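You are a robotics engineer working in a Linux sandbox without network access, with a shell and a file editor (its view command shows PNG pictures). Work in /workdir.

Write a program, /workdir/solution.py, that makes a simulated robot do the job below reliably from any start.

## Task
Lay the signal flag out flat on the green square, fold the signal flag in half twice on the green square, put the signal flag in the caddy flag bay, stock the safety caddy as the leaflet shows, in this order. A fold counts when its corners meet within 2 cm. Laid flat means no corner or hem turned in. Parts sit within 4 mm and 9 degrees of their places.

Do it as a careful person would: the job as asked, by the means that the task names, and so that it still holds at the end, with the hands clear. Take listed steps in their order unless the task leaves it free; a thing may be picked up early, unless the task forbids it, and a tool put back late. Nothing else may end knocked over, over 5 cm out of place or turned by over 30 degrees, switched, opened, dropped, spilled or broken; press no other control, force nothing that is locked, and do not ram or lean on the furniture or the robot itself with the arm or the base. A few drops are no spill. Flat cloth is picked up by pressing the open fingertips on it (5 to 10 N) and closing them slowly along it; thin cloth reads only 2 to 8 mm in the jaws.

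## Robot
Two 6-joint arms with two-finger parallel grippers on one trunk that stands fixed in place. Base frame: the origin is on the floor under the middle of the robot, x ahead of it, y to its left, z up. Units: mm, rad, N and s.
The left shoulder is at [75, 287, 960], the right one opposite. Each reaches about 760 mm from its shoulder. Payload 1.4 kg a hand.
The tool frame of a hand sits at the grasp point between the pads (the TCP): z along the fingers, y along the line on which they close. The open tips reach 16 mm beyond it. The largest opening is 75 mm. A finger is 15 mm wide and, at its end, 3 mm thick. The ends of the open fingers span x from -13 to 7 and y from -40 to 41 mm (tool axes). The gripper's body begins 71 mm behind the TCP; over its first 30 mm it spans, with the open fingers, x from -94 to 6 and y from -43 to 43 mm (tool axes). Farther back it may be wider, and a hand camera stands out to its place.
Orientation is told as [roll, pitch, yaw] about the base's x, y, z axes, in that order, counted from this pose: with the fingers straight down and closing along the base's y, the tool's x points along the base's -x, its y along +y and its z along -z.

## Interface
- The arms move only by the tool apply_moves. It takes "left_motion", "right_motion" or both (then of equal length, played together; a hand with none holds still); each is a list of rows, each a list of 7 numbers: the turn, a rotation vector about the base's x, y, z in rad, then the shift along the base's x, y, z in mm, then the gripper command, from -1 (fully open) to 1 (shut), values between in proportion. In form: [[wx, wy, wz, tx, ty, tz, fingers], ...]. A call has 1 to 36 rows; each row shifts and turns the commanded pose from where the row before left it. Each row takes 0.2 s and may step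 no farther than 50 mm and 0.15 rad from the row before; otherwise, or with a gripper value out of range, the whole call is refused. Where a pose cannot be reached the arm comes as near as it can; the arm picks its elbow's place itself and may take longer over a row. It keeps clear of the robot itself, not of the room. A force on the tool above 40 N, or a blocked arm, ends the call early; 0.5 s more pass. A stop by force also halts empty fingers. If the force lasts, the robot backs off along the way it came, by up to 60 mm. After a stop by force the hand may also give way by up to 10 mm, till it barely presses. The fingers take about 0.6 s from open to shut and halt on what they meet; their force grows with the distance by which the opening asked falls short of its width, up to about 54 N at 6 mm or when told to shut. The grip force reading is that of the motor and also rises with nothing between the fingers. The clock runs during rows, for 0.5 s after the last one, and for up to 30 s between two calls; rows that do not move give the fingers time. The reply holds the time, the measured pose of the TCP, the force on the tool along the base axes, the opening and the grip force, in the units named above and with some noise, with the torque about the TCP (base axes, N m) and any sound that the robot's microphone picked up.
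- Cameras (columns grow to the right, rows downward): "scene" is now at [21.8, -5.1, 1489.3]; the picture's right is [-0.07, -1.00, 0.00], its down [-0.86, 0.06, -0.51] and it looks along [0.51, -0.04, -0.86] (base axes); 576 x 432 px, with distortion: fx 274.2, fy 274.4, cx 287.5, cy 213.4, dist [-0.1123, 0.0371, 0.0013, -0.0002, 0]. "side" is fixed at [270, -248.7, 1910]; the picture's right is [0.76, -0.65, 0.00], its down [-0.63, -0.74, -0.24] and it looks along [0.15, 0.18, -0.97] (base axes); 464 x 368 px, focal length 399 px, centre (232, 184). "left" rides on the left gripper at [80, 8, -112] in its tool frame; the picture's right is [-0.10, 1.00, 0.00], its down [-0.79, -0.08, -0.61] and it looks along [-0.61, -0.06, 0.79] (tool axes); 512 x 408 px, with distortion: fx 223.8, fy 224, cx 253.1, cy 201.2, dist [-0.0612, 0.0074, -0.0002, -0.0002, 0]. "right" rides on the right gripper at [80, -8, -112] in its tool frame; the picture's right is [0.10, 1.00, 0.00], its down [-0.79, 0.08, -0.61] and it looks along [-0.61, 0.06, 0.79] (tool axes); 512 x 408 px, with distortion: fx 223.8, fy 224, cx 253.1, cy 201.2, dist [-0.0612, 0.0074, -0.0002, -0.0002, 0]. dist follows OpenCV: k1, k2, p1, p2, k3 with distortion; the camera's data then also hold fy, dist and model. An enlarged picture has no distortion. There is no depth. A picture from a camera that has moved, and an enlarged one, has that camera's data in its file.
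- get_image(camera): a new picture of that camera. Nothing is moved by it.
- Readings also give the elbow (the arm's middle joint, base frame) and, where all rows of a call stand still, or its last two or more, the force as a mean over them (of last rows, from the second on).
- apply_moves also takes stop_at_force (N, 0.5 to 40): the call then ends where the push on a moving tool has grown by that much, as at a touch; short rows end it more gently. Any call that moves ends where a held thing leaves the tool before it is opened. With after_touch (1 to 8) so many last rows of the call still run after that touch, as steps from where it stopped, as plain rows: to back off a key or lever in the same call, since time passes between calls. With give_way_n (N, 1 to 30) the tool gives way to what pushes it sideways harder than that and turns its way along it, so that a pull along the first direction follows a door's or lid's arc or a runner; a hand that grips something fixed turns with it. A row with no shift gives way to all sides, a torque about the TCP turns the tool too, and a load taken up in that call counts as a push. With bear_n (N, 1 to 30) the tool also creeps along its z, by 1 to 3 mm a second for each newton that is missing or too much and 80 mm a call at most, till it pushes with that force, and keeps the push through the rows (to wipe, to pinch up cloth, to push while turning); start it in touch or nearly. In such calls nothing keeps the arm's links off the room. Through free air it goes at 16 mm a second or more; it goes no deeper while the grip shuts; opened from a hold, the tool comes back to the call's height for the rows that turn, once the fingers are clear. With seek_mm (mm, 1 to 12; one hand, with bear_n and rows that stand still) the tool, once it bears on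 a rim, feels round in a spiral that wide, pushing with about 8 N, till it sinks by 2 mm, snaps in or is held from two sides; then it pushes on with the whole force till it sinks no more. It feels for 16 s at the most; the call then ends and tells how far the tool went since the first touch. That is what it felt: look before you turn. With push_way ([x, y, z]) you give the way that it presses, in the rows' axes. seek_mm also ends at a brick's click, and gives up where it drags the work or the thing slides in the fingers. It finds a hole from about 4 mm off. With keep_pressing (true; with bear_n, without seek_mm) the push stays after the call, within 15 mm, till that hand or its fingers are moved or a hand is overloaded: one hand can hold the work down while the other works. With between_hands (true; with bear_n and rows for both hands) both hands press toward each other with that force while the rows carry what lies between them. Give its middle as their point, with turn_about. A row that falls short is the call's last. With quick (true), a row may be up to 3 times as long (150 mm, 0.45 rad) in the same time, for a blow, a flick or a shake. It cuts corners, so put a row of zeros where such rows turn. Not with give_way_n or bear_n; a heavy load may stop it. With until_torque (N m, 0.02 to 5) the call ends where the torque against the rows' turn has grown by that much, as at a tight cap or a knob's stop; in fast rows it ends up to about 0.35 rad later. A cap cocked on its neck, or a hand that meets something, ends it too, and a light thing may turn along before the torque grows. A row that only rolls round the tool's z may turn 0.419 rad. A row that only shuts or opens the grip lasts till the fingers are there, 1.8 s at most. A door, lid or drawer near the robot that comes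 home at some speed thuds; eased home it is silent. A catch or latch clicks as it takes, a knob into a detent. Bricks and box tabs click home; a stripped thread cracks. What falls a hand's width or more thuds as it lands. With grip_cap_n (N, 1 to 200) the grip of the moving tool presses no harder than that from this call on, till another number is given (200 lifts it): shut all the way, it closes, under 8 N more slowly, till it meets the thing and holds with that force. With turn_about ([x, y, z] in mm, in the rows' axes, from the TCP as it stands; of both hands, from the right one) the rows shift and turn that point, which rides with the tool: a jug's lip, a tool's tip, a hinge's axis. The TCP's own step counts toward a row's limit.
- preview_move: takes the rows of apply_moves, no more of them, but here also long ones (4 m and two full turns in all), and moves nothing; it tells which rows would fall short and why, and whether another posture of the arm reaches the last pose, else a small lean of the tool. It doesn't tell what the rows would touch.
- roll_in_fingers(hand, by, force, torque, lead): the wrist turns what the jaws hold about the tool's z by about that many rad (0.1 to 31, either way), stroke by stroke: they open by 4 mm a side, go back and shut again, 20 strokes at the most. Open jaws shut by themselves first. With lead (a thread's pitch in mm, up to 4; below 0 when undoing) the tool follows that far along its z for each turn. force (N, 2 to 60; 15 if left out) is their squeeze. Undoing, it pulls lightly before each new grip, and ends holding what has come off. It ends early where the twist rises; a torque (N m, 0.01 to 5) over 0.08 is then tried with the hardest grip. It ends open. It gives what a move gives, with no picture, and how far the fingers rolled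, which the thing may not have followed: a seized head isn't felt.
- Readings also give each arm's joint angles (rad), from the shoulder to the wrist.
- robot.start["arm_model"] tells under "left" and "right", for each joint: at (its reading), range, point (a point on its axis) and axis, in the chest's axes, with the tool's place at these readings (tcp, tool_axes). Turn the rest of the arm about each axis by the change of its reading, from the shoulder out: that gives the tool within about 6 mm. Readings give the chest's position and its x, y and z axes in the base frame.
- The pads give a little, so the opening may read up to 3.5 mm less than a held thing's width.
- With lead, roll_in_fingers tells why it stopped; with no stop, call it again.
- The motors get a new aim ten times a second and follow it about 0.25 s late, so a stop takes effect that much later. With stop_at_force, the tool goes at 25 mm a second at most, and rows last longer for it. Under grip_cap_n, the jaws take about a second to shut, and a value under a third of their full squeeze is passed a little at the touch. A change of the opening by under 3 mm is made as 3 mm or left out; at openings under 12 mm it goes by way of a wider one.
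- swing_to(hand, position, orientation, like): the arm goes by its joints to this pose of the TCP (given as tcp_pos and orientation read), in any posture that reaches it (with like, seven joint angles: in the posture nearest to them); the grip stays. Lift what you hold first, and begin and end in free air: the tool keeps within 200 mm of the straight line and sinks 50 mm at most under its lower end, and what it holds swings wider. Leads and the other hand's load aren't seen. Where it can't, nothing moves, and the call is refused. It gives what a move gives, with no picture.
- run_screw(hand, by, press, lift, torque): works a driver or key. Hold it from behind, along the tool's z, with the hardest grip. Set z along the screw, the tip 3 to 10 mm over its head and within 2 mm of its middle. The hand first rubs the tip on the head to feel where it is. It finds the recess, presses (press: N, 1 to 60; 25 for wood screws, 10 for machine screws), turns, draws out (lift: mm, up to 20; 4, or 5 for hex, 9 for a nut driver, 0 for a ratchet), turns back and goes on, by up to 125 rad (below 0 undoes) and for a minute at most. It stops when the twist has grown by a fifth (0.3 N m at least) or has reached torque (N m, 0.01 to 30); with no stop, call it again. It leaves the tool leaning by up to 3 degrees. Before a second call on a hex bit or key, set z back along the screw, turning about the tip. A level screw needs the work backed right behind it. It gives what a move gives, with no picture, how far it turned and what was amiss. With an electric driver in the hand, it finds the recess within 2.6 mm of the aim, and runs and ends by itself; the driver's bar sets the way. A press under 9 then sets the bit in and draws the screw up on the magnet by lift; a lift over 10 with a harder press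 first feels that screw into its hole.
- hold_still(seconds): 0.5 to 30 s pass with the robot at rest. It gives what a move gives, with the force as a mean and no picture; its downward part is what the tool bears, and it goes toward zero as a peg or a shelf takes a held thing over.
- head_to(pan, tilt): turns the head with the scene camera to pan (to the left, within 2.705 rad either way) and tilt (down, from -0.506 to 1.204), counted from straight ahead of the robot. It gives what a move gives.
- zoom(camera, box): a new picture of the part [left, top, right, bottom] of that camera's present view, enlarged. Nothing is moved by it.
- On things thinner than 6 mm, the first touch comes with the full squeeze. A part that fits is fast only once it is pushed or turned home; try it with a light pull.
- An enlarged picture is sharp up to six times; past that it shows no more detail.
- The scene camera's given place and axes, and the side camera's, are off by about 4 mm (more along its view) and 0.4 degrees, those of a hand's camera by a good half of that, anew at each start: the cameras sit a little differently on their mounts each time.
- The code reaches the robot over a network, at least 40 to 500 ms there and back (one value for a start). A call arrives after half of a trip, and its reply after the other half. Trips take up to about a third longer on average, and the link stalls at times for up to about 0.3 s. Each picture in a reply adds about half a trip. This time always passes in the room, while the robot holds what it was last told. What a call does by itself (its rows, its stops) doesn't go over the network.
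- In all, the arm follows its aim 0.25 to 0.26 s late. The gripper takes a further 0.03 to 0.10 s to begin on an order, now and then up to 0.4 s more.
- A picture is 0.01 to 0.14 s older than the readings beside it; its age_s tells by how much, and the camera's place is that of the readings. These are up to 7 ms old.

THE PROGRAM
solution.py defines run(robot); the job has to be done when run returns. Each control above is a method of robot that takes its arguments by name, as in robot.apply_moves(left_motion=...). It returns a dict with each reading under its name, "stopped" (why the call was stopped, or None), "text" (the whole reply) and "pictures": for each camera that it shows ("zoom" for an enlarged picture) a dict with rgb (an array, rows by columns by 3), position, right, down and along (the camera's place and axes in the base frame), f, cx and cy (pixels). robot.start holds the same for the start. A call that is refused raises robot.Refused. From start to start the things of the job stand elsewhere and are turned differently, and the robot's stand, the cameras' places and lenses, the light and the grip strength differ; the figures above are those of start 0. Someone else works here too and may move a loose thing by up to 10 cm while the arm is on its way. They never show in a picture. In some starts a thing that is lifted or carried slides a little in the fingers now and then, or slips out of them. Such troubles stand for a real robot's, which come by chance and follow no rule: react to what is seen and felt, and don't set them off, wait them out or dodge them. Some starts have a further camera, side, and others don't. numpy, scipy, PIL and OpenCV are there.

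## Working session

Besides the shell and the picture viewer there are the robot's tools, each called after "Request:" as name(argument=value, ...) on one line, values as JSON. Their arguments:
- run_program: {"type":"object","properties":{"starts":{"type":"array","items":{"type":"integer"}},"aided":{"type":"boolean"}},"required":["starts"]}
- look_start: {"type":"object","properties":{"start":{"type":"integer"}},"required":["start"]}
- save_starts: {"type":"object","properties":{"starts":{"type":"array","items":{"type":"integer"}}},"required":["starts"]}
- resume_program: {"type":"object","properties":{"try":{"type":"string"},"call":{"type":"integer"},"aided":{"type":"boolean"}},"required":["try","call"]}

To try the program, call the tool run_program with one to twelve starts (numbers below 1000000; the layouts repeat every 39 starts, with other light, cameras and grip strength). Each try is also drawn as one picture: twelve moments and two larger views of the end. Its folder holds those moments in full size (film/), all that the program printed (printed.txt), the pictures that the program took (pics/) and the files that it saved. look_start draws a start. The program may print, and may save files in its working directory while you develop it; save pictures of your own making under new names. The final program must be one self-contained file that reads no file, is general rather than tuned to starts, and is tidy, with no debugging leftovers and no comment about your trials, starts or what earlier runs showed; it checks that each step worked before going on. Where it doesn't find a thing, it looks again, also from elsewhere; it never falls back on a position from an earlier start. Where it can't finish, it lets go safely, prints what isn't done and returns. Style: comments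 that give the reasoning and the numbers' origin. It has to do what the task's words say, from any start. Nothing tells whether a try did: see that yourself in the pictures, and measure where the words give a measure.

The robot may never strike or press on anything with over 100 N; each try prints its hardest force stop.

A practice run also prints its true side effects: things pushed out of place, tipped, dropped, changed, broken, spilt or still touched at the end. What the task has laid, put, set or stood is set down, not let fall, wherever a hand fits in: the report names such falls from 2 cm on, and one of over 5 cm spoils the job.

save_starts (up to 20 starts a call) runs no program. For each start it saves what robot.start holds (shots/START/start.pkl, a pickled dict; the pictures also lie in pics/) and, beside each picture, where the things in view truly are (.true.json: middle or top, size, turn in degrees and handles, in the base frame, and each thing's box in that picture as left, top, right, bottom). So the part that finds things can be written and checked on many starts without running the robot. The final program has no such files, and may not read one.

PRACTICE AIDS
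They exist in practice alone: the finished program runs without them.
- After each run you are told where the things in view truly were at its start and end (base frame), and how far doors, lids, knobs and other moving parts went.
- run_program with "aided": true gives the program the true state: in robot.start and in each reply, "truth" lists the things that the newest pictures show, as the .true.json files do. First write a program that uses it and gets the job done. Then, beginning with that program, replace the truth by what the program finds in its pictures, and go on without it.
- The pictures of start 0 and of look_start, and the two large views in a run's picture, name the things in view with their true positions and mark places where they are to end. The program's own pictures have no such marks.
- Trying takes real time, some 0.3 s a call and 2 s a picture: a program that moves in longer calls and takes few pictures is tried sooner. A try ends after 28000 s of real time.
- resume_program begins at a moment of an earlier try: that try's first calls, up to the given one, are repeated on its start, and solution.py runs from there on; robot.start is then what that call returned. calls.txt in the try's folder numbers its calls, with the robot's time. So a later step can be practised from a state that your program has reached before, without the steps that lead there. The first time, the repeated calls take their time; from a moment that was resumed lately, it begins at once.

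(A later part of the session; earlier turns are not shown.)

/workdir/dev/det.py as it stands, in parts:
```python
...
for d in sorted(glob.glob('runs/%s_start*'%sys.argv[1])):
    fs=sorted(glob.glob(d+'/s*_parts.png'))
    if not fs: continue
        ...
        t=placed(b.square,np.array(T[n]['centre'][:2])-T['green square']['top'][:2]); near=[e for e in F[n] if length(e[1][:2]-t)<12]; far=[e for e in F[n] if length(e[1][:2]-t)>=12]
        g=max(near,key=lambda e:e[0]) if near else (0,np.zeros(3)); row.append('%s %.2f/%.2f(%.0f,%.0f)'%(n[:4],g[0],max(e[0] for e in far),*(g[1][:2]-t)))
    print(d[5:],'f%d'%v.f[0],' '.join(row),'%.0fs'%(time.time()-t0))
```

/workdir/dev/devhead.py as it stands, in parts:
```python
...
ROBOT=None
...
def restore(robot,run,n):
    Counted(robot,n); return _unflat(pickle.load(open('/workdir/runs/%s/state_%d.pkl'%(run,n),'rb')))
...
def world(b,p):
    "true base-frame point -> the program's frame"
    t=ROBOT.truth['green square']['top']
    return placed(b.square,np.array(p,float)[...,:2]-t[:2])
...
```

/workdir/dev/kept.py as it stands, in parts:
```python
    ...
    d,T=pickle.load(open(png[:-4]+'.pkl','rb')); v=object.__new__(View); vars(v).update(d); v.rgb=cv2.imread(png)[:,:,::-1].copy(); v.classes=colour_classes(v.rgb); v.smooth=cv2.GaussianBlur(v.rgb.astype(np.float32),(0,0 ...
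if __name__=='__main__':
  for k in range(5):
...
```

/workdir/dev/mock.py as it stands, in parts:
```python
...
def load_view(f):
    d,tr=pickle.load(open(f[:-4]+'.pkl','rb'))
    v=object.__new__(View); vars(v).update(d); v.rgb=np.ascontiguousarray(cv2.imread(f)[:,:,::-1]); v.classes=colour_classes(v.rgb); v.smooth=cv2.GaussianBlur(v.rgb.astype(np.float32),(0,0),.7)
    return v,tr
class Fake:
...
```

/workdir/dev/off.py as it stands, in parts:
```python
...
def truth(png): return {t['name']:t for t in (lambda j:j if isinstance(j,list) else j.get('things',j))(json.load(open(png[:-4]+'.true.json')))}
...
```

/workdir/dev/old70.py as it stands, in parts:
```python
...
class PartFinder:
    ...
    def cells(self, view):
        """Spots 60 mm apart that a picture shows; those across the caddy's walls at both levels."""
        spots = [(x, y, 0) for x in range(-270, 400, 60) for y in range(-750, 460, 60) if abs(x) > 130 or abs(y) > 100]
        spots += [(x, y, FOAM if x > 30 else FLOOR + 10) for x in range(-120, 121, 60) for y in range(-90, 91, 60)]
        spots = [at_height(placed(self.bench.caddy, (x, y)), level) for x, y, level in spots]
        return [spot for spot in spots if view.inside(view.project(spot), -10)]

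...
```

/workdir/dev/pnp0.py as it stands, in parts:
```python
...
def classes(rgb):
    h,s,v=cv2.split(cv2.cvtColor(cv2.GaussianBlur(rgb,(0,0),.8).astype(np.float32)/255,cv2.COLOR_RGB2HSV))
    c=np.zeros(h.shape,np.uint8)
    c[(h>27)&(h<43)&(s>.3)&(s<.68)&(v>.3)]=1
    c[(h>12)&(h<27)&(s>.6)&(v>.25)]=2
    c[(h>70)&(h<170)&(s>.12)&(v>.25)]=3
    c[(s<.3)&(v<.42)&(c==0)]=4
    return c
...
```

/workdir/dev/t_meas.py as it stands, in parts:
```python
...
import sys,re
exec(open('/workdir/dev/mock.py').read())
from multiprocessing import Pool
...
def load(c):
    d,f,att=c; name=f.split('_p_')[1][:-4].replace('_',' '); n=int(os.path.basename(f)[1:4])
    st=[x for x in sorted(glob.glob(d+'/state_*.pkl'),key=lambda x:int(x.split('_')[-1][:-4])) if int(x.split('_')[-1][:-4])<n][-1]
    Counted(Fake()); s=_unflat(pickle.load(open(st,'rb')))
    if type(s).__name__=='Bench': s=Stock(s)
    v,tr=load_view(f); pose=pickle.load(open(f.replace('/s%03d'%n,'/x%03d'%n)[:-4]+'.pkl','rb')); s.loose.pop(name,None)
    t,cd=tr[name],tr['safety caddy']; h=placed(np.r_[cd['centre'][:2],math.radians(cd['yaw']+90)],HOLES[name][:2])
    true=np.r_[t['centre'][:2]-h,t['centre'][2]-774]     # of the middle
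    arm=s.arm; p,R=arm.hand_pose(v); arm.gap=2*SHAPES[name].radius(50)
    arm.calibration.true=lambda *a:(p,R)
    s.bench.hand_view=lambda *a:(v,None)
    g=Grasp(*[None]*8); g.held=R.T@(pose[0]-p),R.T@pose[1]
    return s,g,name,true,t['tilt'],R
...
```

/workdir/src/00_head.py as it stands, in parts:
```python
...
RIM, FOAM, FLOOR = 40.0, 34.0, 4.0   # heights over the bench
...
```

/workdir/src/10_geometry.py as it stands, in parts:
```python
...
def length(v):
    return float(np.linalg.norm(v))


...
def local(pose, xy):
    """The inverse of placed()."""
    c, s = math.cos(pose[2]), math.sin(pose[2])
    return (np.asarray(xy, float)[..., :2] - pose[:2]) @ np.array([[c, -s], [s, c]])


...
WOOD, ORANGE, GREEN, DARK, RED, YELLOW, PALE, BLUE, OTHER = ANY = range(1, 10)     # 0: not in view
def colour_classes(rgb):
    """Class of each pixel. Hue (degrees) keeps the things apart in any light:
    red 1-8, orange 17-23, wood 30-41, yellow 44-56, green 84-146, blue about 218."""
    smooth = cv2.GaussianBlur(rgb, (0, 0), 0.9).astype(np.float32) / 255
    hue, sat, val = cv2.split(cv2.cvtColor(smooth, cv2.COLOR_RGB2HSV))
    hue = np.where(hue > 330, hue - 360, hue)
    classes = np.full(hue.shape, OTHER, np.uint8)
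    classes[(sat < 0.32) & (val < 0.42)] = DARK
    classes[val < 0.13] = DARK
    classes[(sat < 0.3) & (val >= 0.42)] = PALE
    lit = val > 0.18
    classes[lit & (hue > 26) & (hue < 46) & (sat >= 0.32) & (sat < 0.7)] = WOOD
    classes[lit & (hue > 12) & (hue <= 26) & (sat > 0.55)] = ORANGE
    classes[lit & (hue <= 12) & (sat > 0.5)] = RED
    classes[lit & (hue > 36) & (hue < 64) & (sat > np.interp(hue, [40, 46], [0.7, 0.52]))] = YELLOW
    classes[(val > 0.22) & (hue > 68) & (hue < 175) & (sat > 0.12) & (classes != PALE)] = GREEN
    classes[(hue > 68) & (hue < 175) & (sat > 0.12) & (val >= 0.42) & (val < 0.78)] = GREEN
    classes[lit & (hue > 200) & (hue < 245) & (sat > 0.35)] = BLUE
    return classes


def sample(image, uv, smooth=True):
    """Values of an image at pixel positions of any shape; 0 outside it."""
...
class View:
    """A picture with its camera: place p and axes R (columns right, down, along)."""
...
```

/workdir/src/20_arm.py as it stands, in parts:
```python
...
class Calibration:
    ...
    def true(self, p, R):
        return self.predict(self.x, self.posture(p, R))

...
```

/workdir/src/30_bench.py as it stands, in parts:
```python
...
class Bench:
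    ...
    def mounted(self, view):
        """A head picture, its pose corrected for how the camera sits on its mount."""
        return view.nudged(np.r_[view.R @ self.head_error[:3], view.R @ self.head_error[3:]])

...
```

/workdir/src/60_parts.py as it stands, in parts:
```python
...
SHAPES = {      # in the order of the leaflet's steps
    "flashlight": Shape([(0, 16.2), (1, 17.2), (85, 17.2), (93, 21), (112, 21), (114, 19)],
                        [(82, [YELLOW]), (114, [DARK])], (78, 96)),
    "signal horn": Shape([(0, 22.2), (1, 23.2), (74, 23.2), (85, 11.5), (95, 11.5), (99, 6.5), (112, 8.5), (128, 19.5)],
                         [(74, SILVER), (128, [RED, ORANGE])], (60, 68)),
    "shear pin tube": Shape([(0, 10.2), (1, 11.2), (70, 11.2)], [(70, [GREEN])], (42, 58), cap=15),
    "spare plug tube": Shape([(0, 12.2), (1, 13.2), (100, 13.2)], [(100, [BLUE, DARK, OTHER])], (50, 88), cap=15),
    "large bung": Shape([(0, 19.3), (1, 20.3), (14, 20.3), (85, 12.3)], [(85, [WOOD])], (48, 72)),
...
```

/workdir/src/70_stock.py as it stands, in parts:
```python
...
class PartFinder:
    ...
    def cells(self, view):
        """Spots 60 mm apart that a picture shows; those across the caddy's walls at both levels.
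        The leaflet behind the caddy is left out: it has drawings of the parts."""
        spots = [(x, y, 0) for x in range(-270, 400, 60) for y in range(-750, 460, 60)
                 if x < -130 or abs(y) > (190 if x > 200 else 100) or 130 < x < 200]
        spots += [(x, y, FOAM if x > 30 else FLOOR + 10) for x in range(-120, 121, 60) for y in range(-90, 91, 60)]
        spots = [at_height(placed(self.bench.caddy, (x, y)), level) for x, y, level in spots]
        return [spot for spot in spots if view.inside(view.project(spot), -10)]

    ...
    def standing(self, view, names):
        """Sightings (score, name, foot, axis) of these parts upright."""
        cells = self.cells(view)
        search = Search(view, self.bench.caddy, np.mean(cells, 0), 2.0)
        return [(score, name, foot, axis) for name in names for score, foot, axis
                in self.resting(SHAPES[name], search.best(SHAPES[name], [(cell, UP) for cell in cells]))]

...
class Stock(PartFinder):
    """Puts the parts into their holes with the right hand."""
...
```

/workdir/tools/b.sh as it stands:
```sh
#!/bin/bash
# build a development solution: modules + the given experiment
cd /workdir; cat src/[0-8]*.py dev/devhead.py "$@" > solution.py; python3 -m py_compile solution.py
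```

View /workdir/v/m.png

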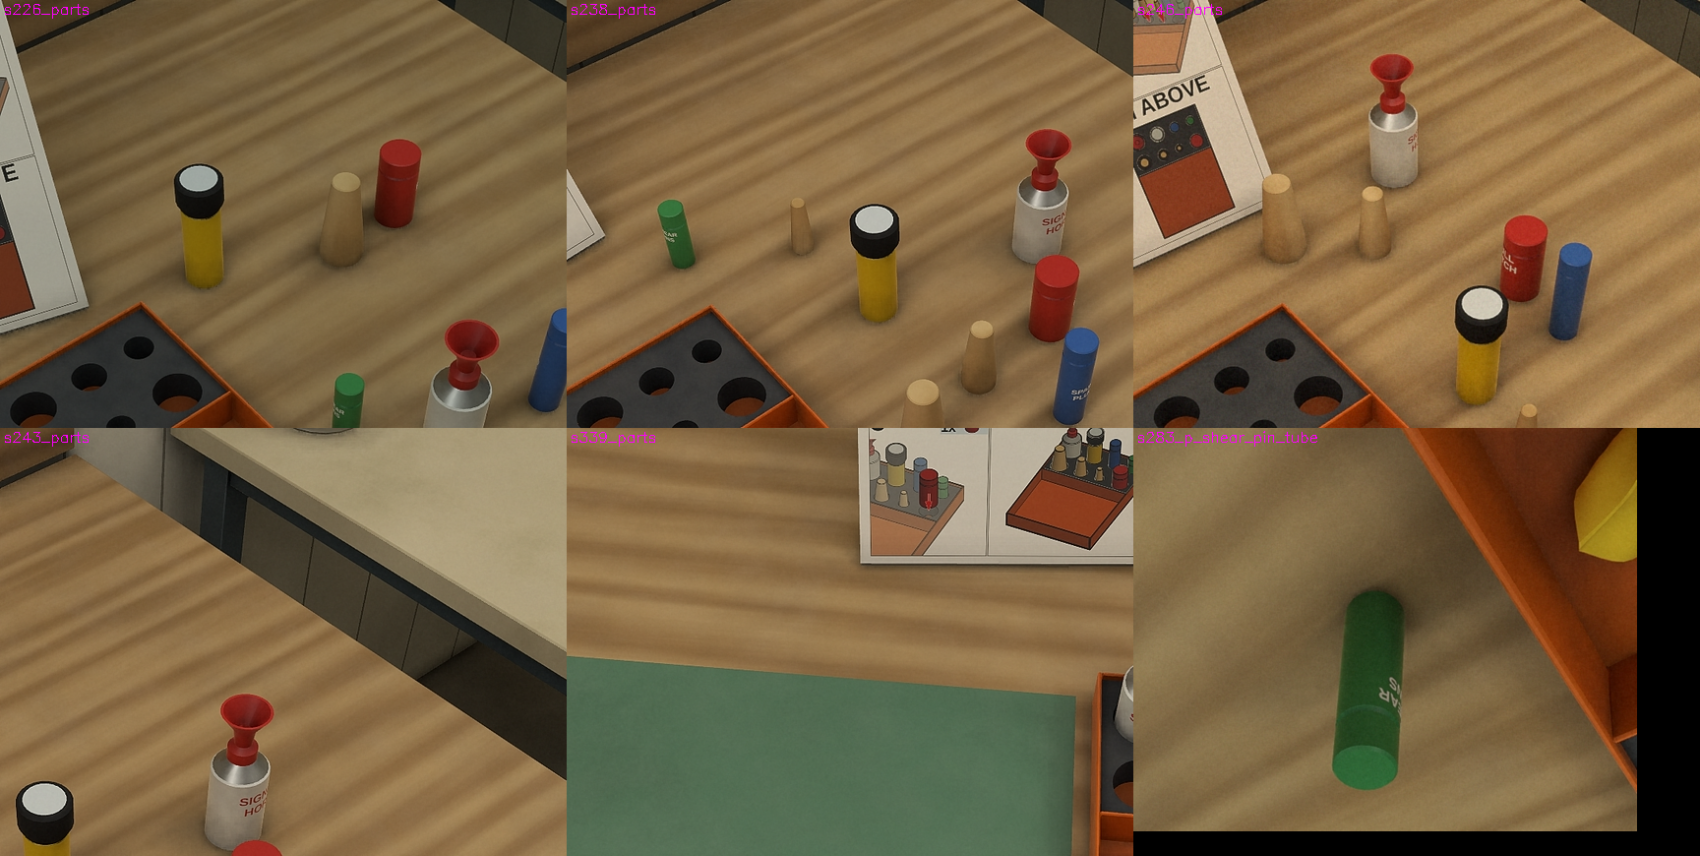

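```bash
cd /workdir && python3 - <<'E'
import json,numpy as np,math,glob
rows=[];lf=[]
for s in range(39):
    T={}
    for f in glob.glob('/workdir/shots/%d/pics/*.true.json'%s):
        j=json.load(open(f)); j=j if isinstance(j,list) else j['things']
        for t in j: T[t['name']]=t
    if s==0: print(T.keys(), [t for n,t in T.items() if 'leaf' in n or 'instr' in n])
    if 'safety caddy' not in T: print('no caddy',s); continue
    c=T['safety caddy']; yaw=math.radians(c['yaw']+90); R=np.array([[math.cos(yaw),-math.sin(yaw)],[math.sin(yaw),math.cos(yaw)]])
    for n in ["flashlight","signal horn","shear pin tube","spare plug tube","large bung","medium bung","small bung","patch tub"]:
        if n in T: rows.append(((np.array(T[n]['centre'][:2])-c['centre'][:2])@R).tolist()+[s,math.degrees(yaw)]+T[n]['centre'][:2])
    for n,t in T.items():
        if 'leaf' in n: lf.append(((np.array(t.get('centre',t.get('top'))[:2])-c['centre'][:2])@R).tolist()+[t.get('yaw',0),*t['size']])
r=np.array(rows); print(len(r),r.min(0),r.max(0)); print(np.percentile(r[:,0],[1,5,95,99]),np.percentile(r[:,1],[1,5,95,99]))
print(np.round(r[r[:,1]>-215][:,:3]).tolist())
lf=np.array(lf); print(lf.min(0),lf.max(0))
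E
ls runs/135_start22/pics | awk -F_ '$1>225 && $1<262' | grep png | tr '\n' ' '; cat dev/mock.py | head -60
```

```text
dict_keys(['signal flag', 'green square', 'caddy flag bay', 'signal horn', 'flashlight', 'spare plug tube', 'shear pin tube', 'large bung', 'medium bung', 'small bung', 'patch tub', 'safety caddy']) []
no caddy 7
no caddy 16
296 [-205. -445.    0.    0.  196. -721.] [ 310. -139.   38.    0.  760. -243.]
[-198.1 -172.   200.   257.5] [-424.15 -401.25 -168.   -152.55]
[[-15.0, -207.0, 0.0], [-140.0, -189.0, 0.0], [10.0, -162.0, 1.0], [16.0, -209.0, 1.0], [-150.0, -173.0, 2.0], [190.0, -174.0, 2.0], [148.0, -168.0, 3.0], [11.0, -195.0, 3.0], [79.0, -183.0, 4.0], [-111.0, -173.0, 4.0], [-45.0, -172.0, 4.0], [175.0, -199.0, 5.0], [-153.0, -187.0, 5.0], [-205.0, -144.0, 6.0], [-120.0, -170.0, 6.0], [6.0, -204.0, 6.0], [310.0, -194.0, 8.0], [-156.0, -203.0, 8.0], [-190.0, -203.0, 9.0], [-62.0, -169.0, 9.0], [-119.0, -172.0, 9.0], [36.0, -172.0, 9.0], [-132.0, -153.0, 10.0], [-176.0, -209.0, 10.0], [25.0, -170.0, 10.0], [101.0, -177.0, 10.0], [80.0, -162.0, 11.0], [9.0, -184.0, 11.0], [-172.0, -172.0, 11.0], [-16.0, -170.0, 12.0], [85.0, -185.0, 12.0], [32.0, -153.0, 13.0], [-46.0, -164.0, 13.0], [80.0, -170.0, 14.0], [3.0, -179.0, 14.0], [34.0, -195.0, 15.0], [-131.0, -158.0, 15.0], [123.0, -205.0, 15.0], [-204.0, -196.0, 15.0], [-101.0, -193.0, 17.0], [-12.0, -180.0, 17.0], [-42.0, -158.0, 18.0], [13.0, -166.0, 18.0], [-156.0, -196.0, 19.0], [-95.0, -197.0, 19.0], [149.0, -172.0, 19.0], [34.0, -192.0, 19.0], [133.0, -183.0, 20.0], [-119.0, -165.0, 20.0], [26.0, -185.0, 20.0], [67.0, -168.0, 21.0], [-45.0, -204.0, 21.0], [181.0, -199.0, 22.0], [-40.0, -175.0, 22.0], [-168.0, -182.0, 22.0], [-23.0, -180.0, 23.0], [24.0, -170.0, 24.0], [85.0, -207.0, 24.0], [-152.0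, -182.0, 24.0], [149.0, -170.0, 24.0], [-56.0, -177.0, 24.0], [101.0, -194.0, 25.0], [-128.0, -195.0, 25.0], [174.0, -175.0, 26.0], [40.0, -168.0, 26.0], [149.0, -185.0, 27.0], [161.0, -206.0, 28.0], [-80.0, -168.0, 28.0], [255.0, -141.0, 29.0], [-59.0, -177.0, 29.0], [32.0, -175.0, 30.0], [-198.0, -188.0, 30.0], [-107.0, -171.0, 30.0], [-99.0, -198.0, 31.0], [65.0, -188.0, 31.0], [-189.0, -139.0, 31.0], [1.0, -203.0, 32.0], [242.0, -176.0, 32.0], [-72.0, -191.0, 32.0], [76.0, -173.0, 33.0], [112.0, -191.0, 34.0], [-149.0, -154.0, 34.0], [44.0, -185.0, 34.0], [-36.0, -209.0, 34.0], [66.0, -179.0, 35.0], [-104.0, -173.0, 35.0], [164.0, -176.0, 35.0], [39.0, -213.0, 36.0], [166.0, -170.0, 36.0], [102.0, -174.0, 36.0], [82.0, -204.0, 37.0], [-32.0, -194.0, 37.0], [168.0, -172.0, 37.0], [-160.0, -160.0, 37.0], [-24.0, -186.0, 38.0], [72.0, -196.0, 38.0]]
231_scene.png 232_zoom.png 235_scene.png 236_zoom.png 246_zoom.png 254_scene.png 255_zoom.png 256_zoom.png 257_scene.png 258_zoom.png 261_scene.png # offline dry run: kinematic robot, saved pictures
import os,sys,glob,pickle
os.makedirs('/tmp/mock',exist_ok=True); os.chdir('/tmp/mock')
exec(open('/workdir/solution.py').read())
def load_view(f):
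    d,tr=pickle.load(open(f[:-4]+'.pkl','rb'))
    v=object.__new__(View); vars(v).update(d); v.rgb=np.ascontiguousarray(cv2.imread(f)[:,:,::-1]); v.classes=colour_classes(v.rgb); v.smooth=cv2.GaussianBlur(v.rgb.astype(np.float32),(0,0),.7)
    return v,tr
class Fake:
    Refused=RuntimeError; start={}
    def __init__(s): s.low=9; s.rows=0
    def bind(s,b): s.b=b; s.p={a.side:[a.aim[0].copy(),a.aim[1].copy(),75.] for a in (b.left,b.right)}
    def reply(s):
        r={'stopped':None,'text':'','clock':0}
        for h,(p,R,g) in s.p.items():
            r.update({h+'_tcp_pos':p.tolist(),h+'_orientation':Rotation.from_matrix(R@FINGERS_DOWN.T).as_euler('xyz').tolist(),h+'_finger_gap':max(g,2.),h+'_wrist_force':[0,0,0],h+'_ft_torque':[0,0,0],h+'_grip_force':0})
        return r
    def hold_still(s,**k): return s.reply()
    head_to=hold_still
    def apply_moves(s,**k):
        for h in s.p:
            rows=k.get(h+'_motion',[]); assert len(rows)<=36; s.rows+=len(rows)
            for w in rows:
                assert length(w[:3])<=.15 and length(w[3:6])<=50,w
                s.p[h]=[s.p[h][0]+w[3:6],turn(w[:3])@s.p[h][1],(1-w[6])*37.5]
                q=joint_angles(h,*s.p[h][:2]); room=np.minimum(q-JOINT_LOW,JOINT_HIGH-q); s.low=min(s.low,room.min())
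                if room.min()<.03: print('TIGHT',h,s.p[h][0].round(),room.round(2))
            if rows and VERBOSE: a=getattr(s.b,h); p,R=a.calibration.true(*s.p[h][:2]); print('  ',h,len(rows),(p+R@TIP_IN_TOOL).round(),'tilt',round(math.degrees(math.acos(min(1,-R[2,2])))),'gap',round(s.p[h][2]),{x:y for x,y in k.items() if 'motion' not in x and x!='push_way'})
        return s.reply()
VERBOSE=0
def LOG(*a):
    if VERBOSE: print(*a)
def setup(run,s,tag):
    d='/workdir/runs/%s_start%d'%(run,s); n=[int(l.split()[1][1:]) for l in open(d+'/log.txt') if 'MARK '+tag in l][0]
    f=Fake(); b=restore(f,os.path.basename(d),n); f.bind(b)
    pic=[x for x in sorted(glob.glob(d+'/s[0-9]*.pkl')) if int(os.path.basename(x)[1:4])<=n][-1][:-4]+'.png'
    v,tr=load_view(pic); ROBOT.truth=tr
    Bench.close_up=lambda self,p:v; Bench.overview=lambda self:v; Bench.enlarge=lambda self,*a:v; Bench.hand_view=lambda self,*a:(v,None)
    return b,fTraceback (most recent call last):
  File "<stdin>", line 17, in <module>
    return umr_minimum(a, axis, None, out, keepdims, initial, where)
ValueError: zero-size array to reduction operation minimum which has no identity
```

```bash
cd /workdir && cat > dev/e137.py <<'E'
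def run(robot): pass
E
tools/b.sh dev/e137.py; cat > dev/t_sv.py <<'E'
import sys; exec(open('/workdir/dev/mock.py').read())
import json
def pic(f):
    j=json.load(open(f[:-4]+'.json')); j=j.get('camera',j) if isinstance(j.get('camera'),dict) else j; j['rgb']=cv2.imread(f)[:,:,::-1]; return View(j)
def tiles(d):
    f=sorted(glob.glob(d+'/s*_parts.png'))[0]; v,tr=load_view(f); zs=sorted(glob.glob(d+'/pics/*_zoom.png'))
    k=[i for i,z in enumerate(zs) if (lambda im:im.shape==v.rgb.shape and np.abs(im[:,:,::-1].astype(int)-v.rgb).mean()<1)(cv2.imread(z))][0]
    n=int(os.path.basename(f)[1:4]); st=sorted(glob.glob(d+'/state_*.pkl'),key=lambda x:abs(int(x.split('_')[-1][:-4])-n+5))[0]
    b=restore(Fake(),os.path.basename(d),int(st.split('_')[-1][:-4])); b=getattr(b,'bench',b); ROBOT.truth=tr
    return b,[b.mounted(pic(z)) for z in zs[k-1:k+1]]
def one(d):
    try: b,vs=tiles(d)
    except Exception as e: return d+' '+repr(e)
    s=Stock(b); out=os.path.basename(d)+' '
    sight=[x for v in vs for x in s.standing(v,list(SHAPES))]
    for name in SHAPES:
        if name not in ROBOT.truth: out+=' %s n/a'%name; continue
        t=world(b,ROBOT.truth[name]['centre']); mine=[x for x in sight if x[1]==name]
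        good=max([x[0] for x in mine if length(x[2][:2]-t)<8]+[0])
        tt=[world(b,ROBOT.truth[o]['centre']) for o in SHAPES if o in ROBOT.truth]
        bad=max([x for x in mine if min(length(x[2][:2]-q) for q in tt)>22],key=lambda x:x[0])
        out+=' %.2f/%.2f'%(good,bad[0])+('@%d,%d'%tuple(local(b.caddy,bad[2])) if bad[0]>.52 else '')
    return out
if __name__=='__main__':
    from multiprocessing import Pool
    ds=[d for a in sys.argv[1:] for d in sorted(glob.glob('/workdir/runs/'+a)) if glob.glob(d+'/s*_parts.png')]
    with Pool(8) as p:
        for r in p.imap(one,ds): print(r,flush=True)
E
nproc; python3 - <<'E'
import re
p='/workdir/src/70_stock.py'; s=open(p).read()
old=s[s.index('        """Spots 60 mm apart that a picture shows'):s.index('        spots += [(x, y, FOAM if')]
new='''        """Spots 60 mm apart that a picture shows; those across the caddy's walls at both levels."""
        spots = [(x, y, 0) for x in range(-270, 400, 60) for y in range(-750, 460, 60) if abs(x) > 130 or abs(y) > 100]
'''
open(p,'w').write(s.replace(old,new))
E
tools/b.sh dev/e137.py; ls -d runs/*_start* | while read d; do ls $d/s*_parts.png >/dev/null 2>&1 && echo $d; done | cut -d_ -f1 | uniq -c; time OMP_NUM_THREADS=1 python3 dev/t_sv.py '135_*'
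```

```text
2
      4 runs/125
      2 runs/126
      3 runs/127
     12 runs/128
     10 runs/129
      9 runs/130
     12 runs/131
      8 runs/133
      9 runs/135
135_start22  0.82/0.27 0.82/0.39 0.64/0.15 0.92/0.76@-197,-469 0.77/0.58@227,-187 0.76/0.60@231,-195 0.81/0.61@247,-208 0.90/0.63@268,-42
135_start24  0.74/0.35 0.85/0.48 0.93/0.44 0.00/0.71@-142,-648 0.80/0.48 0.76/0.49 0.81/0.50 0.89/0.61@-33,-429
135_start25  0.83/0.42 0.84/0.51 0.87/0.65@182,-371 0.93/0.70@-281,-499 0.78/0.55@116,-240 0.72/0.54@154,-182 0.82/0.55@181,-279 0.84/0.72@278,-200
135_start26  0.84/0.29 0.84/0.40 0.72/0.54@59,-182 0.93/0.78@-195,-533 0.76/0.53@218,-159 0.81/0.57@222,-167 0.79/0.63@210,-165 0.91/0.53@59,-268
135_start27  0.84/0.30 0.83/0.42 0.91/0.15 0.92/0.77@-146,-584 0.66/0.50 0.80/0.65@175,-234 0.81/0.53@-123,-304 0.89/0.71@126,-445
135_start29  0.84/0.29 0.81/0.53@68,-429 0.92/0.32 0.93/0.77@-202,-582 0.79/0.50 0.76/0.46 0.76/0.49 0.92/0.58@-7,-376
135_start31  0.84/0.38 0.83/0.42 0.92/0.45 0.93/0.77@-193,-589 0.76/0.50 0.78/0.58@115,-325 0.85/0.61@-219,-294 0.92/0.55@-61,15
135_start32  0.82/0.38 0.83/0.53@15,-273 0.89/0.49 0.94/0.77@-144,-540 0.78/0.56@-205,-388 0.79/0.62@182,-685 0.83/0.63@184,-681 0.89/0.57@351,-118
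135_start33  0.80/0.37 0.82/0.44 0.85/0.22 0.92/0.74@241,-250 0.81/0.55@-146,-323 0.74/0.52 0.77/0.52 0.90/0.49
real	1m22.672s
user	2m20.592s
sys	0m1.867s
```

```bash
cd /workdir && python3 - <<'E'
p='/workdir/src/10_geometry.py'; s=open(p).read()
s=s.replace('''    classes[lit & (hue > 200) & (hue < 245) & (sat > 0.35)] = BLUE
''','''    classes[lit & (hue > 200) & (hue < 245) & (sat > 0.35)] = BLUE
    vivid = (val > 0.08) & (sat > 0.5)       # the tubes' shaded sides
    classes[vivid & (hue > 90) & (hue < 160)] = GREEN
    classes[vivid & (hue > 200) & (hue < 245)] = BLUE
''')
open(p,'w').write(s)
p='/workdir/src/60_parts.py'; s=open(p).read()
s=s.replace('[(100, [BLUE, DARK, OTHER])]','[(100, [BLUE])]')
open(p,'w').write(s)
E
tools/b.sh dev/e137.py; (OMP_NUM_THREADS=1 python3 dev/t_sv.py '135_*' '133_*' '131_*' > /tmp/sv.txt 2>&1 &) ; cat > /tmp/e.py <<'E'
exec(open('/workdir/dev/t_sv.py').read().split("if __name__")[0])
ims=[]
for s in (22,24):
    b,vs=tiles('/workdir/runs/135_start%d'%s)
    for v in vs: ims.append(v.rgb[:,:,::-1])
cv2.imwrite('/workdir/v/m.png',cv2.resize(np.vstack([np.hstack(ims[:2]),np.hstack(ims[2:])]),None,fx=.9,fy=.9))
print(ims[0].shape)
E
python3 /tmp/e.py
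```

```text
(435, 576, 3)
```

View /workdir/v/m.png

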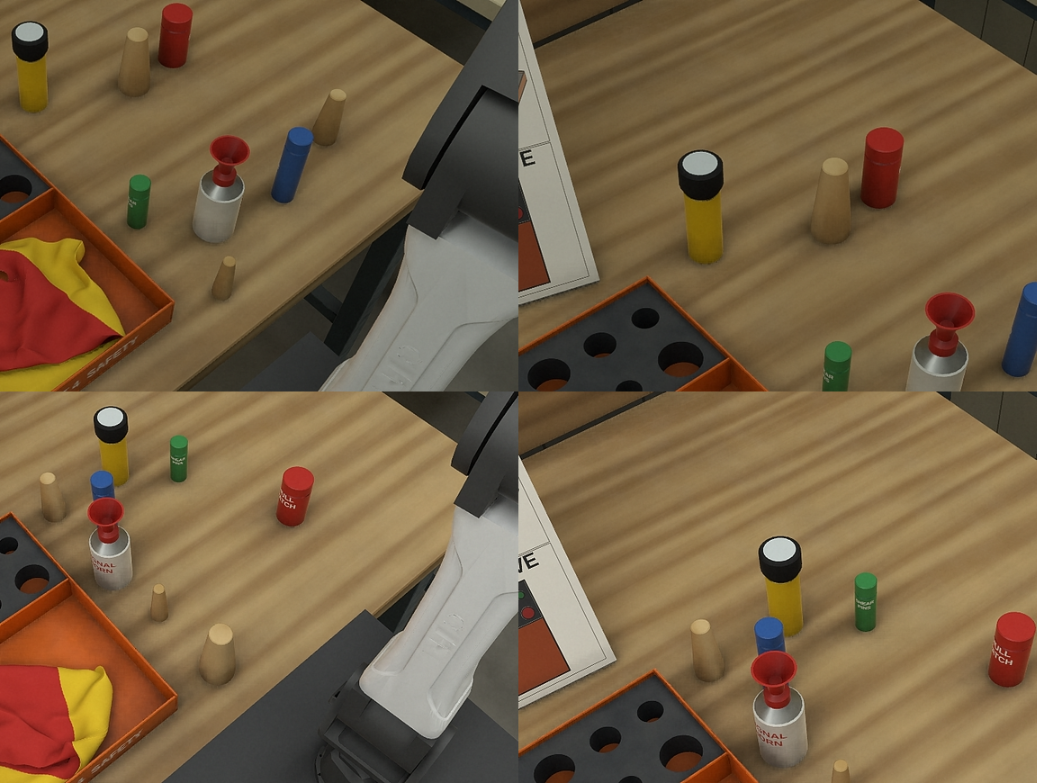

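```bash
cd /workdir && cat /tmp/sv.txt; cat dev/reg2.py; python3 dev/reg2.py 132; grep -h -E "FOLDED|BAY" runs/132_start*/log.txt | sed 's/.*top/top/' | head -50
```

```text
import re,glob,sys,numpy as np,math
np.set_printoptions(precision=1,suppress=True,linewidth=200)
def C(l):
    m=re.findall(r'(-?\d+),(-?\d+),(-?\d+)',l); return np.array(m,float) if len(m)==4 else None
def A(l): return [np.array(x.split(),float) for x in re.findall(r'\[([-\d. ]*?)\]',l)]
rows=[]
for run in sys.argv[1:]:
  for d in sorted(glob.glob('runs/%s_start*'%run),key=lambda s:int(s.split('start')[1])):
    L=open(d+'/log.txt').read().split('\n'); r={}; on=False; downs=[]; car=[]
    for l in L:
        if 'FOLDED' in l and C(l) is not None: last=C(l); pose=A(l)[0]
        if 'MARK one' in l: on=True; r['one']=last; r['pose']=pose
        if on:
            for t in ('ridge','regrip','hang'):
                if '   '+t in l: r[t]=C(l)
            if ' spots' in l: r['spots']=A(l)
            if ' down' in l: downs.append(A(l)[0])
        if 'MARK two' in l: r['two']=last; r['pose2']=pose; break
    if 'two' not in r or 'spots' not in r: continue
    o,t=r['one'],r['two']
    if max(np.linalg.norm(o[0]-o[3]),np.linalg.norm(o[1]-o[2]))>32: continue
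    s,m=r['spots'][:2]; yaw=math.atan2(*(m-s)[::-1]); u=np.array([math.cos(yaw),math.sin(yaw)]); v=np.array([-u[1],u[0]])
    f=lambda c,i,j,w:(c[i,:2]-c[j,:2])@w
    pred=[f(o,0,1,u),f(o,3,2,u),((o[0,:2]+o[1,:2])-2*m)@v,((o[3,:2]+o[2,:2])-2*m)@v]
    got=[t[0,0]-t[1,0],t[3,0]-t[2,0],t[0,1]-t[1,1],t[3,1]-t[2,1]]
    ex=[]
    for k in ('ridge','regrip'):
        if r.get(k) is not None: dd=r[k]-o; ex+=[dd[:,0],dd[:,1]]
    print(d[5:].replace('_start','/'),'yaw %.1f'%math.degrees(yaw),'pred',np.array(pred),'got',np.array(got),'diff',np.array(got)-pred,*ex[:2],*ex[-2:])
    rows.append(pred+got)
R=np.array(rows); print('mean diff',(R[:,4:]-R[:,:4]).mean(0),'sd',(R[:,4:]-R[:,:4]).std(0),'sd got',R[:,4:].std(0),[np.polyfit(R[:,i],R[:,4+i],1) for i in range(4)])
132/1 yaw 2.1 pred [-12.4  -4.6  -3.6 -22.5] got [-12. -21.   5.  -2.] diff [  0.4 -16.4   8.6  20.5] [-35. -22. -21. -31.] [-22.  26.  26. -23.] [-15. -19. -13.  -9.] [-60.  67.  70. -71.]
132/4 yaw 2.8 pred [ -4.8 -10.9  -4.4 -10.1] got [ -4. -19.   9.  11.] diff [ 0.8 -8.1 13.4 21.1] [-19. -24. -24. -23.] [-28.  23.  20. -27.] [-12. -11.  -7.  -9.] [-64.  67.  67. -67.]
132/5 yaw 0.9 pred [-22.5  -2.4  -0.8 -19. ] got [-19. -28.   4.  -4.] diff [  3.5 -25.6   4.8  15. ] [-31. -23. -28. -38.] [-18.  17.  13. -14.] [-12. -13.  -9. -18.] [-52.  57.  58. -54.]
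132/6 yaw 2.4 pred [-11.2  13.7   7.9 -26. ] got [ 7.  6. 18. -4.] diff [18.2 -7.7 10.1 22. ] [-30. -15. -17. -27.] [-24.  27.  29. -23.] [-2. -5. -1. -7.] [-60.  71.  73. -67.]
132/7 yaw 1.2 pred [ -8.4  -2.4   2.8 -11.8] got [ 2.  0. 17. -3.] diff [10.4  2.4 14.2  8.8] [-16. -13. -12. -16.] [-26.  30.  31. -28.] [ 6. -3.  3. 13.] [-59.  71.  75. -73.]
132/8 yaw 2.0 pred [ -0.2  -1.4  -3.3 -14.8] got [19. -5. -4. -3.] diff [19.2 -3.6 -0.7 11.8] [-32. -25. -26. -31.] [-23.  23.  20. -22.] [-13. -22. -14. -14.] [-67.  60.  63. -66.]
132/9 yaw -2.2 pred [ -0.3   1.5 -11.3 -19.5] got [16. -1. -3.  3.] diff [16.3 -2.5  8.3 22.5] [-33. -24. -25. -40.] [-13.  25.  22. -11.] [-24. -14. -10. -29.] [-49.  61.  61. -48.]
132/11 yaw 1.6 pred [ -2.7  14.5   8.6 -20.2] got [-10. -40.  -1.   2.] diff [ -7.3 -54.5  -9.6  22.2] [-37.  -6. -18. -37.] [-18.  20.  18. -17.] [-38.   7.   1. -38.] [-53.  61.  61. -54.]
mean diff [  7.7 -14.5   6.1  18. ] sd [ 9.1 17.2  7.4  5. ] sd got [12.7 15.   8.   4.8] [array([1.3, 9.9]), array([ -0. , -13.5]), array([0.6, 5.9]), array([0.5, 8.4])]
top 17 open 0.49 {'AD': 12, 'BC': 9, 'AB': 374, 'DC': 369, 'AC': 381, 'BD': 362}
top 24 open 0.22 {'AD': 16, 'BC': 15, 'AB': 21, 'DC': 26, 'AC': 33, 'BD': 19}
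top 30 open 0.20 {'AD': 21, 'BC': 3, 'AB': 25, 'DC': 23, 'AC': 28, 'BD': 21}
top 28 open 0.46 {'AD': 11, 'BC': 43, 'AB': 337, 'DC': 365, 'AC': 371, 'BD': 331}
top 29 open 0.21 {'AD': 11, 'BC': 46, 'AB': 28, 'DC': 31, 'AC': 27, 'BD': 21}
top 43 open 0.17 {'AD': 34, 'BC': 39, 'AB': 29, 'DC': 34, 'AC': 22, 'BD': 22}
top 15 open 0.47 {'AD': 13, 'BC': 25, 'AB': 372, 'DC': 377, 'AC': 389, 'BD': 360}
top 30 open 0.21 {'AD': 12, 'BC': 38, 'AB': 16, 'DC': 40, 'AC': 40, 'BD': 25}
top 31 open 0.20 {'AD': 35, 'BC': 31, 'AB': 12, 'DC': 32, 'AC': 29, 'BD': 41}
top 17 open 0.47 {'AD': 42, 'BC': 14, 'AB': 365, 'DC': 375, 'AC': 374, 'BD': 368}
top 27 open 0.22 {'AD': 34, 'BC': 38, 'AB': 25, 'DC': 25, 'AC': 56, 'BD': 13}
top 30 open 0.21 {'AD': 36, 'BC': 38, 'AB': 30, 'DC': 23, 'AC': 59, 'BD': 20}
top 23 open 0.56 {'AD': 193, 'BC': 98, 'AB': 374, 'DC': 375, 'AC': 412, 'BD': 385}
top 34 open 0.28 {'AD': 191, 'BC': 92, 'AB': 113, 'DC': 21, 'AC': 204, 'BD': 78}
top 47 open 0.23 {'AD': 158, 'BC': 87, 'AB': 75, 'DC': 6, 'AC': 159, 'BD': 86}
top 30 open 0.61 {'AD': 251, 'BC': 61, 'AB': 373, 'DC': 372, 'AC': 405, 'BD': 378}
top 45 open 0.28 {'AD': 175, 'BC': 54, 'AB': 134, 'DC': 61, 'AC': 184, 'BD': 62}
top 46 open 0.24 {'AD': 142, 'BC': 42, 'AB': 124, 'DC': 53, 'AC': 165, 'BD': 52}
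top 15 open 0.46 {'AD': 7, 'BC': 2, 'AB': 375, 'DC': 373, 'AC': 377, 'BD': 371}
top 31 open 0.20 {'AD': 9, 'BC': 16, 'AB': 10, 'DC': 22, 'AC': 25, 'BD': 7}
top 29 open 0.18 {'AD': 18, 'BC': 23, 'AB': 4, 'DC': 17, 'AC': 28, 'BD': 15}
top 21 open 0.45 {'AD': 17, 'BC': 14, 'AB': 368, 'DC': 375, 'AC': 380, 'BD': 362}
top 27 open 0.22 {'AD': 6, 'BC': 12, 'AB': 25, 'DC': 34, 'AC': 35, 'BD': 23}
top 29 open 0.20 {'AD': 12, 'BC': 10, 'AB': 26, 'DC': 31, 'AC': 32, 'BD': 24}
top 17 open 0.48 {'AD': 22, 'BC': 21, 'AB': 376, 'DC': 373, 'AC': 391, 'BD': 357}
top 34 open 0.21 {'AD': 24, 'BC': 2, 'AB': 19, 'DC': 9, 'AC': 20, 'BD': 11}
top 30 open 0.21 {'AD': 26, 'BC': 6, 'AB': 18, 'DC': 22, 'AC': 16, 'BD': 16}
top 13 open 0.45 {'AD': 13, 'BC': 14, 'AB': 374, 'DC': 375, 'AC': 382, 'BD': 368}
top 41 open 0.19 {'AD': 20, 'BC': 1, 'AB': 17, 'DC': 4, 'AC': 17, 'BD': 4}
top 28 open 0.17 {'AD': 18, 'BC': 6, 'AB': 13, 'DC': 11, 'AC': 11, 'BD': 6}
top 14 open 0.50 {'AD': 11, 'BC': 10, 'AB': 376, 'DC': 370, 'AC': 379, 'BD': 367}
top 29 open 0.21 {'AD': 12, 'BC': 20, 'AB': 20, 'DC': 11, 'AC': 8, 'BD': 17}
top 35 open 0.19 {'AD': 14, 'BC': 10, 'AB': 20, 'DC': 20, 'AC': 12, 'BD': 25}
top 14 open 0.46 {'AD': 9, 'BC': 7, 'AB': 370, 'DC': 374, 'AC': 376, 'BD': 368}
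top 44 open 0.20 {'AD': 14, 'BC': 5, 'AB': 17, 'DC': 8, 'AC': 13, 'BD': 6}
top 45 open 0.18 {'AD': 13, 'BC': 5, 'AB': 17, 'DC': 9, 'AC': 20, 'BD': 4}
```

```bash
cd /workdir; cat /tmp/sv.txt; python3 - <<'E'
import re,glob,numpy as np
np.set_printoptions(precision=0,suppress=True,linewidth=200)
def C(l):
    m=re.findall(r'(-?\d+),(-?\d+),(-?\d+)',l); return np.array(m,float) if len(m)==4 else None
for d in sorted(glob.glob('runs/1[123][0-9]_start*')):
    r={};on=False
    try: L=open(d+'/log.txt').read().split('\n')
    except: continue
    for l in L:
        if 'FOLDED' in l and C(l) is not None: last=C(l)
        if 'MARK one' in l: on=True; r['one']=last
        if on and '   hang' in l: r['hang']=C(l)
        if 'MARK two' in l and on: r['two']=last; break
    if len(r)<3 or r['hang'] is None: continue
    o,h,t=r['one'],r['hang'],r['two']
    if max(np.linalg.norm(o[0]-o[3]),np.linalg.norm(o[1]-o[2]))>26: continue
    print(d[5:].replace('_start','/'),'one AD',(o[0]-o[3])[:2],'BC',(o[1]-o[2])[:2],'| hang AB',h[0]-h[1],'DC',h[3]-h[2],'z',h[:,2],'| two AB',t[0]-t[1],'DC',t[3]-t[2],'AD',(t[0]-t[3])[:2],'BC',(t[1]-t[2])[:2])
E
```

```text
135_start22  0.82/0.27 0.82/0.39 0.85/0.22 0.90/0.53@-100,-360 0.77/0.58@227,-187 0.76/0.60@231,-195 0.81/0.61@247,-208 0.90/0.63@268,-42
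135_start24  0.74/0.35 0.85/0.48 0.93/0.44 0.25/0.26 0.80/0.48 0.76/0.49 0.81/0.50 0.89/0.61@-33,-429
135_start25  0.83/0.42 0.84/0.51 0.91/0.65@182,-371 0.91/0.35 0.78/0.55@116,-240 0.72/0.54@154,-182 0.82/0.55@181,-279 0.84/0.72@278,-200
135_start26  0.84/0.29 0.84/0.40 0.86/0.54@59,-182 0.81/0.23 0.76/0.53@218,-159 0.81/0.57@222,-167 0.79/0.63@210,-165 0.91/0.53@59,-268
135_start27  0.84/0.30 0.83/0.42 0.91/0.15 0.89/0.41 0.66/0.50 0.80/0.65@175,-234 0.81/0.53@-123,-304 0.89/0.71@126,-445
135_start29  0.84/0.29 0.81/0.53@68,-429 0.92/0.32 0.81/0.25 0.79/0.50 0.76/0.46 0.76/0.49 0.92/0.58@-7,-376
135_start31  0.84/0.38 0.83/0.42 0.92/0.45 0.85/0.62@-190,-303 0.76/0.50 0.78/0.58@115,-325 0.85/0.61@-219,-294 0.92/0.55@-61,15
135_start32  0.82/0.38 0.83/0.53@15,-273 0.89/0.49 0.82/0.31 0.78/0.56@-205,-388 0.79/0.62@182,-685 0.83/0.63@184,-681 0.89/0.57@351,-118Traceback (most recent call last):
  File "<stdin>", line 11, in <module>
NameError: name 'last' is not defined. Did you mean: 'list'?
```

```bash
cd /workdir && cat > dev/hang.py <<'E'
import re,glob,sys,numpy as np
np.set_printoptions(precision=0,suppress=True,linewidth=200)
def C(l):
    m=re.findall(r'(-?\d+),(-?\d+),(-?\d+)',l); return np.array(m,float) if len(m)==4 else None
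for d in [d for a in sys.argv[1:] for d in sorted(glob.glob('runs/%s_start*'%a))]:
    r={};on=False;last=None
    try: L=open(d+'/log.txt').read().split('\n')
    except: continue
    for l in L:
        if 'FOLDED' in l and C(l) is not None: last=C(l)
        if 'MARK one' in l: on=True; r['one']=last
        if on and '   hang' in l: r['hang']=C(l)
        if 'MARK two' in l and on: r['two']=last; break
    if len(r)<3 or any(v is None for v in r.values()): continue
    o,h,t=r['one'],r['hang'],r['two']
    if max(np.linalg.norm(o[0]-o[3]),np.linalg.norm(o[1]-o[2]))>26: continue
    print(d[5:].replace('_start','/'),'one AD',(o[0]-o[3])[:2],'BC',(o[1]-o[2])[:2],'| hang AB',h[0]-h[1],'DC',h[3]-h[2],'z',h[:,2],'| two AB',t[0]-t[1],'DC',t[3]-t[2],'AD',(t[0]-t[3])[:2],'BC',(t[1]-t[2])[:2])
E
python3 dev/hang.py '1[0-3][0-9]'; ls dev/e1[12]*.py
```

```text
118/0 one AD [-8. 16.] BC [-12.   4.] | hang AB [ 3. 18. -1.] DC [ 6. 59. 27.] z [18. 19. 22. 49.] | two AB [ 3. 10.  1.] DC [ -1. -15.   6.] AD [-15.  26.] BC [-19.   1.]
118/1 one AD [22.  4.] BC [ -8. -11.] | hang AB [18. 14.  9.] DC [-30.  54.  -8.] z [24. 15. 41. 33.] | two AB [33.  7.  0.] DC [-36.  17.  10.] AD [23.  5.] BC [-46.  15.]
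118/10 one AD [ 7. -1.] BC [-11.   1.] | hang AB [-33.  16. -16.] DC [-31.  27.  -4.] z [ 4. 20. 22. 18.] | two AB [-27.  25.  -4.] DC [-43.  21.   6.] AD [-3.  8.] BC [-19.   4.]
118/2 one AD [0. 4.] BC [3. 6.] | hang AB [ 6. 17. 18.] DC [10. 30. 32.] z [27.  9.  7. 39.] | two AB [ 10. -18.   2.] DC [ -5. -17.   5.] AD [-3.  9.] BC [-18.  10.]
118/3 one AD [9. 3.] BC [-7. -6.] | hang AB [ 8. -2.  8.] DC [-10.  46.   7.] z [21. 13. 27. 34.] | two AB [ 9. -5. -2.] DC [-26.   3.   9.] AD [4. 9.] BC [-31.  17.]
118/4 one AD [13. -8.] BC [-5. -6.] | hang AB [19. 10. 16.] DC [-2. 38.  1.] z [31. 15. 26. 27.] | two AB [23. -5. -7.] DC [-14.  11.   7.] AD [12. -5.] BC [-25.  11.]
118/5 one AD [  5. -14.] BC [-5. -4.] | hang AB [17.  2. 39.] DC [ 3. 38. 22.] z [50. 11. 23. 45.] | two AB [ 21. -39.   0.] DC [ -4. -12.   4.] AD [  3. -10.] BC [-22.  17.]
118/6 one AD [ 0. 21.] BC [ 4. 11.] | hang AB [31. -1. 17.] DC [ 9. 61. 32.] z [26.  9. 17. 49.] | two AB [ 39. -11.  -5.] DC [  7. -20.   2.] AD [ 3. 18.] BC [-29.   9.]
118/7 one AD [ 7. -1.] BC [ 4. -1.] | hang AB [ 7. 16. 18.] DC [-2. 47.  8.] z [48. 30. 40. 48.] | two AB [ 13. -13.   8.] DC [-7. -1.  3.] AD [ 8. -1.] BC [-12.  11.]
122/0 one AD [ 0. 14.] BC [4. 5.] | hang AB [-25.  46. -34.] DC [-27.  48. -21.] z [ 0. 34. 40. 19.] | two AB [-21.  43.   0.] DC [-30.  33.   4.] AD [-4. 17.] BC [-13.   7.]
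122/1 one AD [15. -2.] BC [-2.  3.] | hang AB [ 6. -2. 18.] DC [-20.  43.  15.] z [33. 15. 20. 35.] | two AB [ 13. -11.  -1.] DC [-17.  -3.   4.] AD [15. -2.] BC [-15.   6.]
122/2 one AD [20.  1.] BC [4. 1.] | hang AB [-8. 11.  5.] DC [-41.  56.  14.] z [53. 48. 57. 71.] | two AB [ 3. -6.  2.] DC [-33.  -4.   2.] AD [22.  8.] BC [-14.  10.]
122/3 one AD [ 3. 20.] BC [3. 6.] | hang AB [-2.  0.  3.] DC [-13.  23.  26.] z [41. 38. 41. 67.] | two AB [ 8. -3.  0.] DC [ -3. -25.   5.] AD [-1. 25.] BC [-12.   3.]
122/5 one AD [-12.  18.] BC [2. 4.] | hang AB [ 7. 10. 25.] DC [ 3. 37. 48.] z [29.  4.  7. 55.] | two AB [ 11. -22.  -6.] DC [  6. -39.   2.] AD [-12.  23.] BC [-17.   6.]
122/6 one AD [-11.  10.] BC [5. 9.] | hang AB [-6.  7. -8.] DC [-11.  68.   6.] z [51. 59. 67. 73.] | two AB [ 4. 11.  5.] DC [-6.  9. 11.] AD [-15.  16.] BC [-25.  14.]
122/7 one AD [23. -5.] BC [17.  1.] | hang AB [-2. 22.  5.] DC [-22.  33.  -6.] z [71. 66. 72. 66.] | two AB [ 7. -6.  0.] DC [-11.   6.   7.] AD [23. -6.] BC [5. 6.]
122/9 one AD [-7.  6.] BC [6. 5.] | hang AB [ 5. 13. 14.] DC [-14.  51.  20.] z [24. 10. 21. 41.] | two AB [25.  3.  7.] DC [-12. -12.  14.] AD [ 5. 13.] BC [-32.  -2.]
132/1 one AD [-2. 12.] BC [6. 7.] | hang AB [-21.  17.  -6.] DC [-24.  40.  13.] z [51. 57. 61. 74.] | two AB [-12.   5.  16.] DC [-21.  -2.  15.] AD [-4. 15.] BC [-13.   8.]
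132/11 one AD [-4. 12.] BC [13. 17.] | hang AB [-4. -1.  8.] DC [-37.  64.  14.] z [52. 44. 52. 66.] | two AB [-10.  -1. -13.] DC [-40.   2.   5.] AD [ 3. 11.] BC [-27.  14.]
132/4 one AD [6. 4.] BC [0. 2.] | hang AB [-10.  21.  -3.] DC [-1. 38. 15.] z [56. 59. 57. 72.] | two AB [-4.  9.  0.] DC [-19.  11.   2.] AD [3. 8.] BC [-12.  10.]
132/5 one AD [-15.   5.] BC [ 5. 13.] | hang AB [-14.  23.   2.] DC [-14.  57.  18.] z [47. 45. 42. 60.] | two AB [-19.   4.  15.] DC [-28.  -4.  18.] AD [-3.  5.] BC [-12.  -3.]
132/6 one AD [-12.  18.] BC [13. 16.] | hang AB [ -4.   1. -13.] DC [-6. 45. 12.] z [45. 58. 55. 67.] | two AB [ 7. 18.  0.] DC [ 6. -4.  5.] AD [-1. 23.] BC [-2.  1.]
132/7 one AD [6. 7.] BC [12.  8.] | hang AB [  5.  26. -12.] DC [-3. 60. 12.] z [53. 65. 65. 77.] | two AB [ 2. 17. -1.] DC [ 0. -3.  3.] AD [ 2. 20.] BC [0. 0.]
132/8 one AD [7. 9.] BC [6. 3.] | hang AB [12.  7.  7.] DC [-4. 41. 12.] z [59. 52. 57. 69.] | two AB [19. -4. -2.] DC [-5. -3.  9.] AD [8. 9.] BC [-16.  10.]
132/9 one AD [2. 2.] BC [4. 6.] | hang AB [12. 18.  8.] DC [ 1. 37. 14.] z [55. 47. 45. 59.] | two AB [16. -3.  3.] DC [-1.  3.  7.] AD [13. -4.] BC [-4.  2.]
dev/e11.py
dev/e110.py
dev/e111.py
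dev/e12.py
dev/e125.py
dev/e126.py
dev/e127.py
dev/e128.py
dev/e129.py
```

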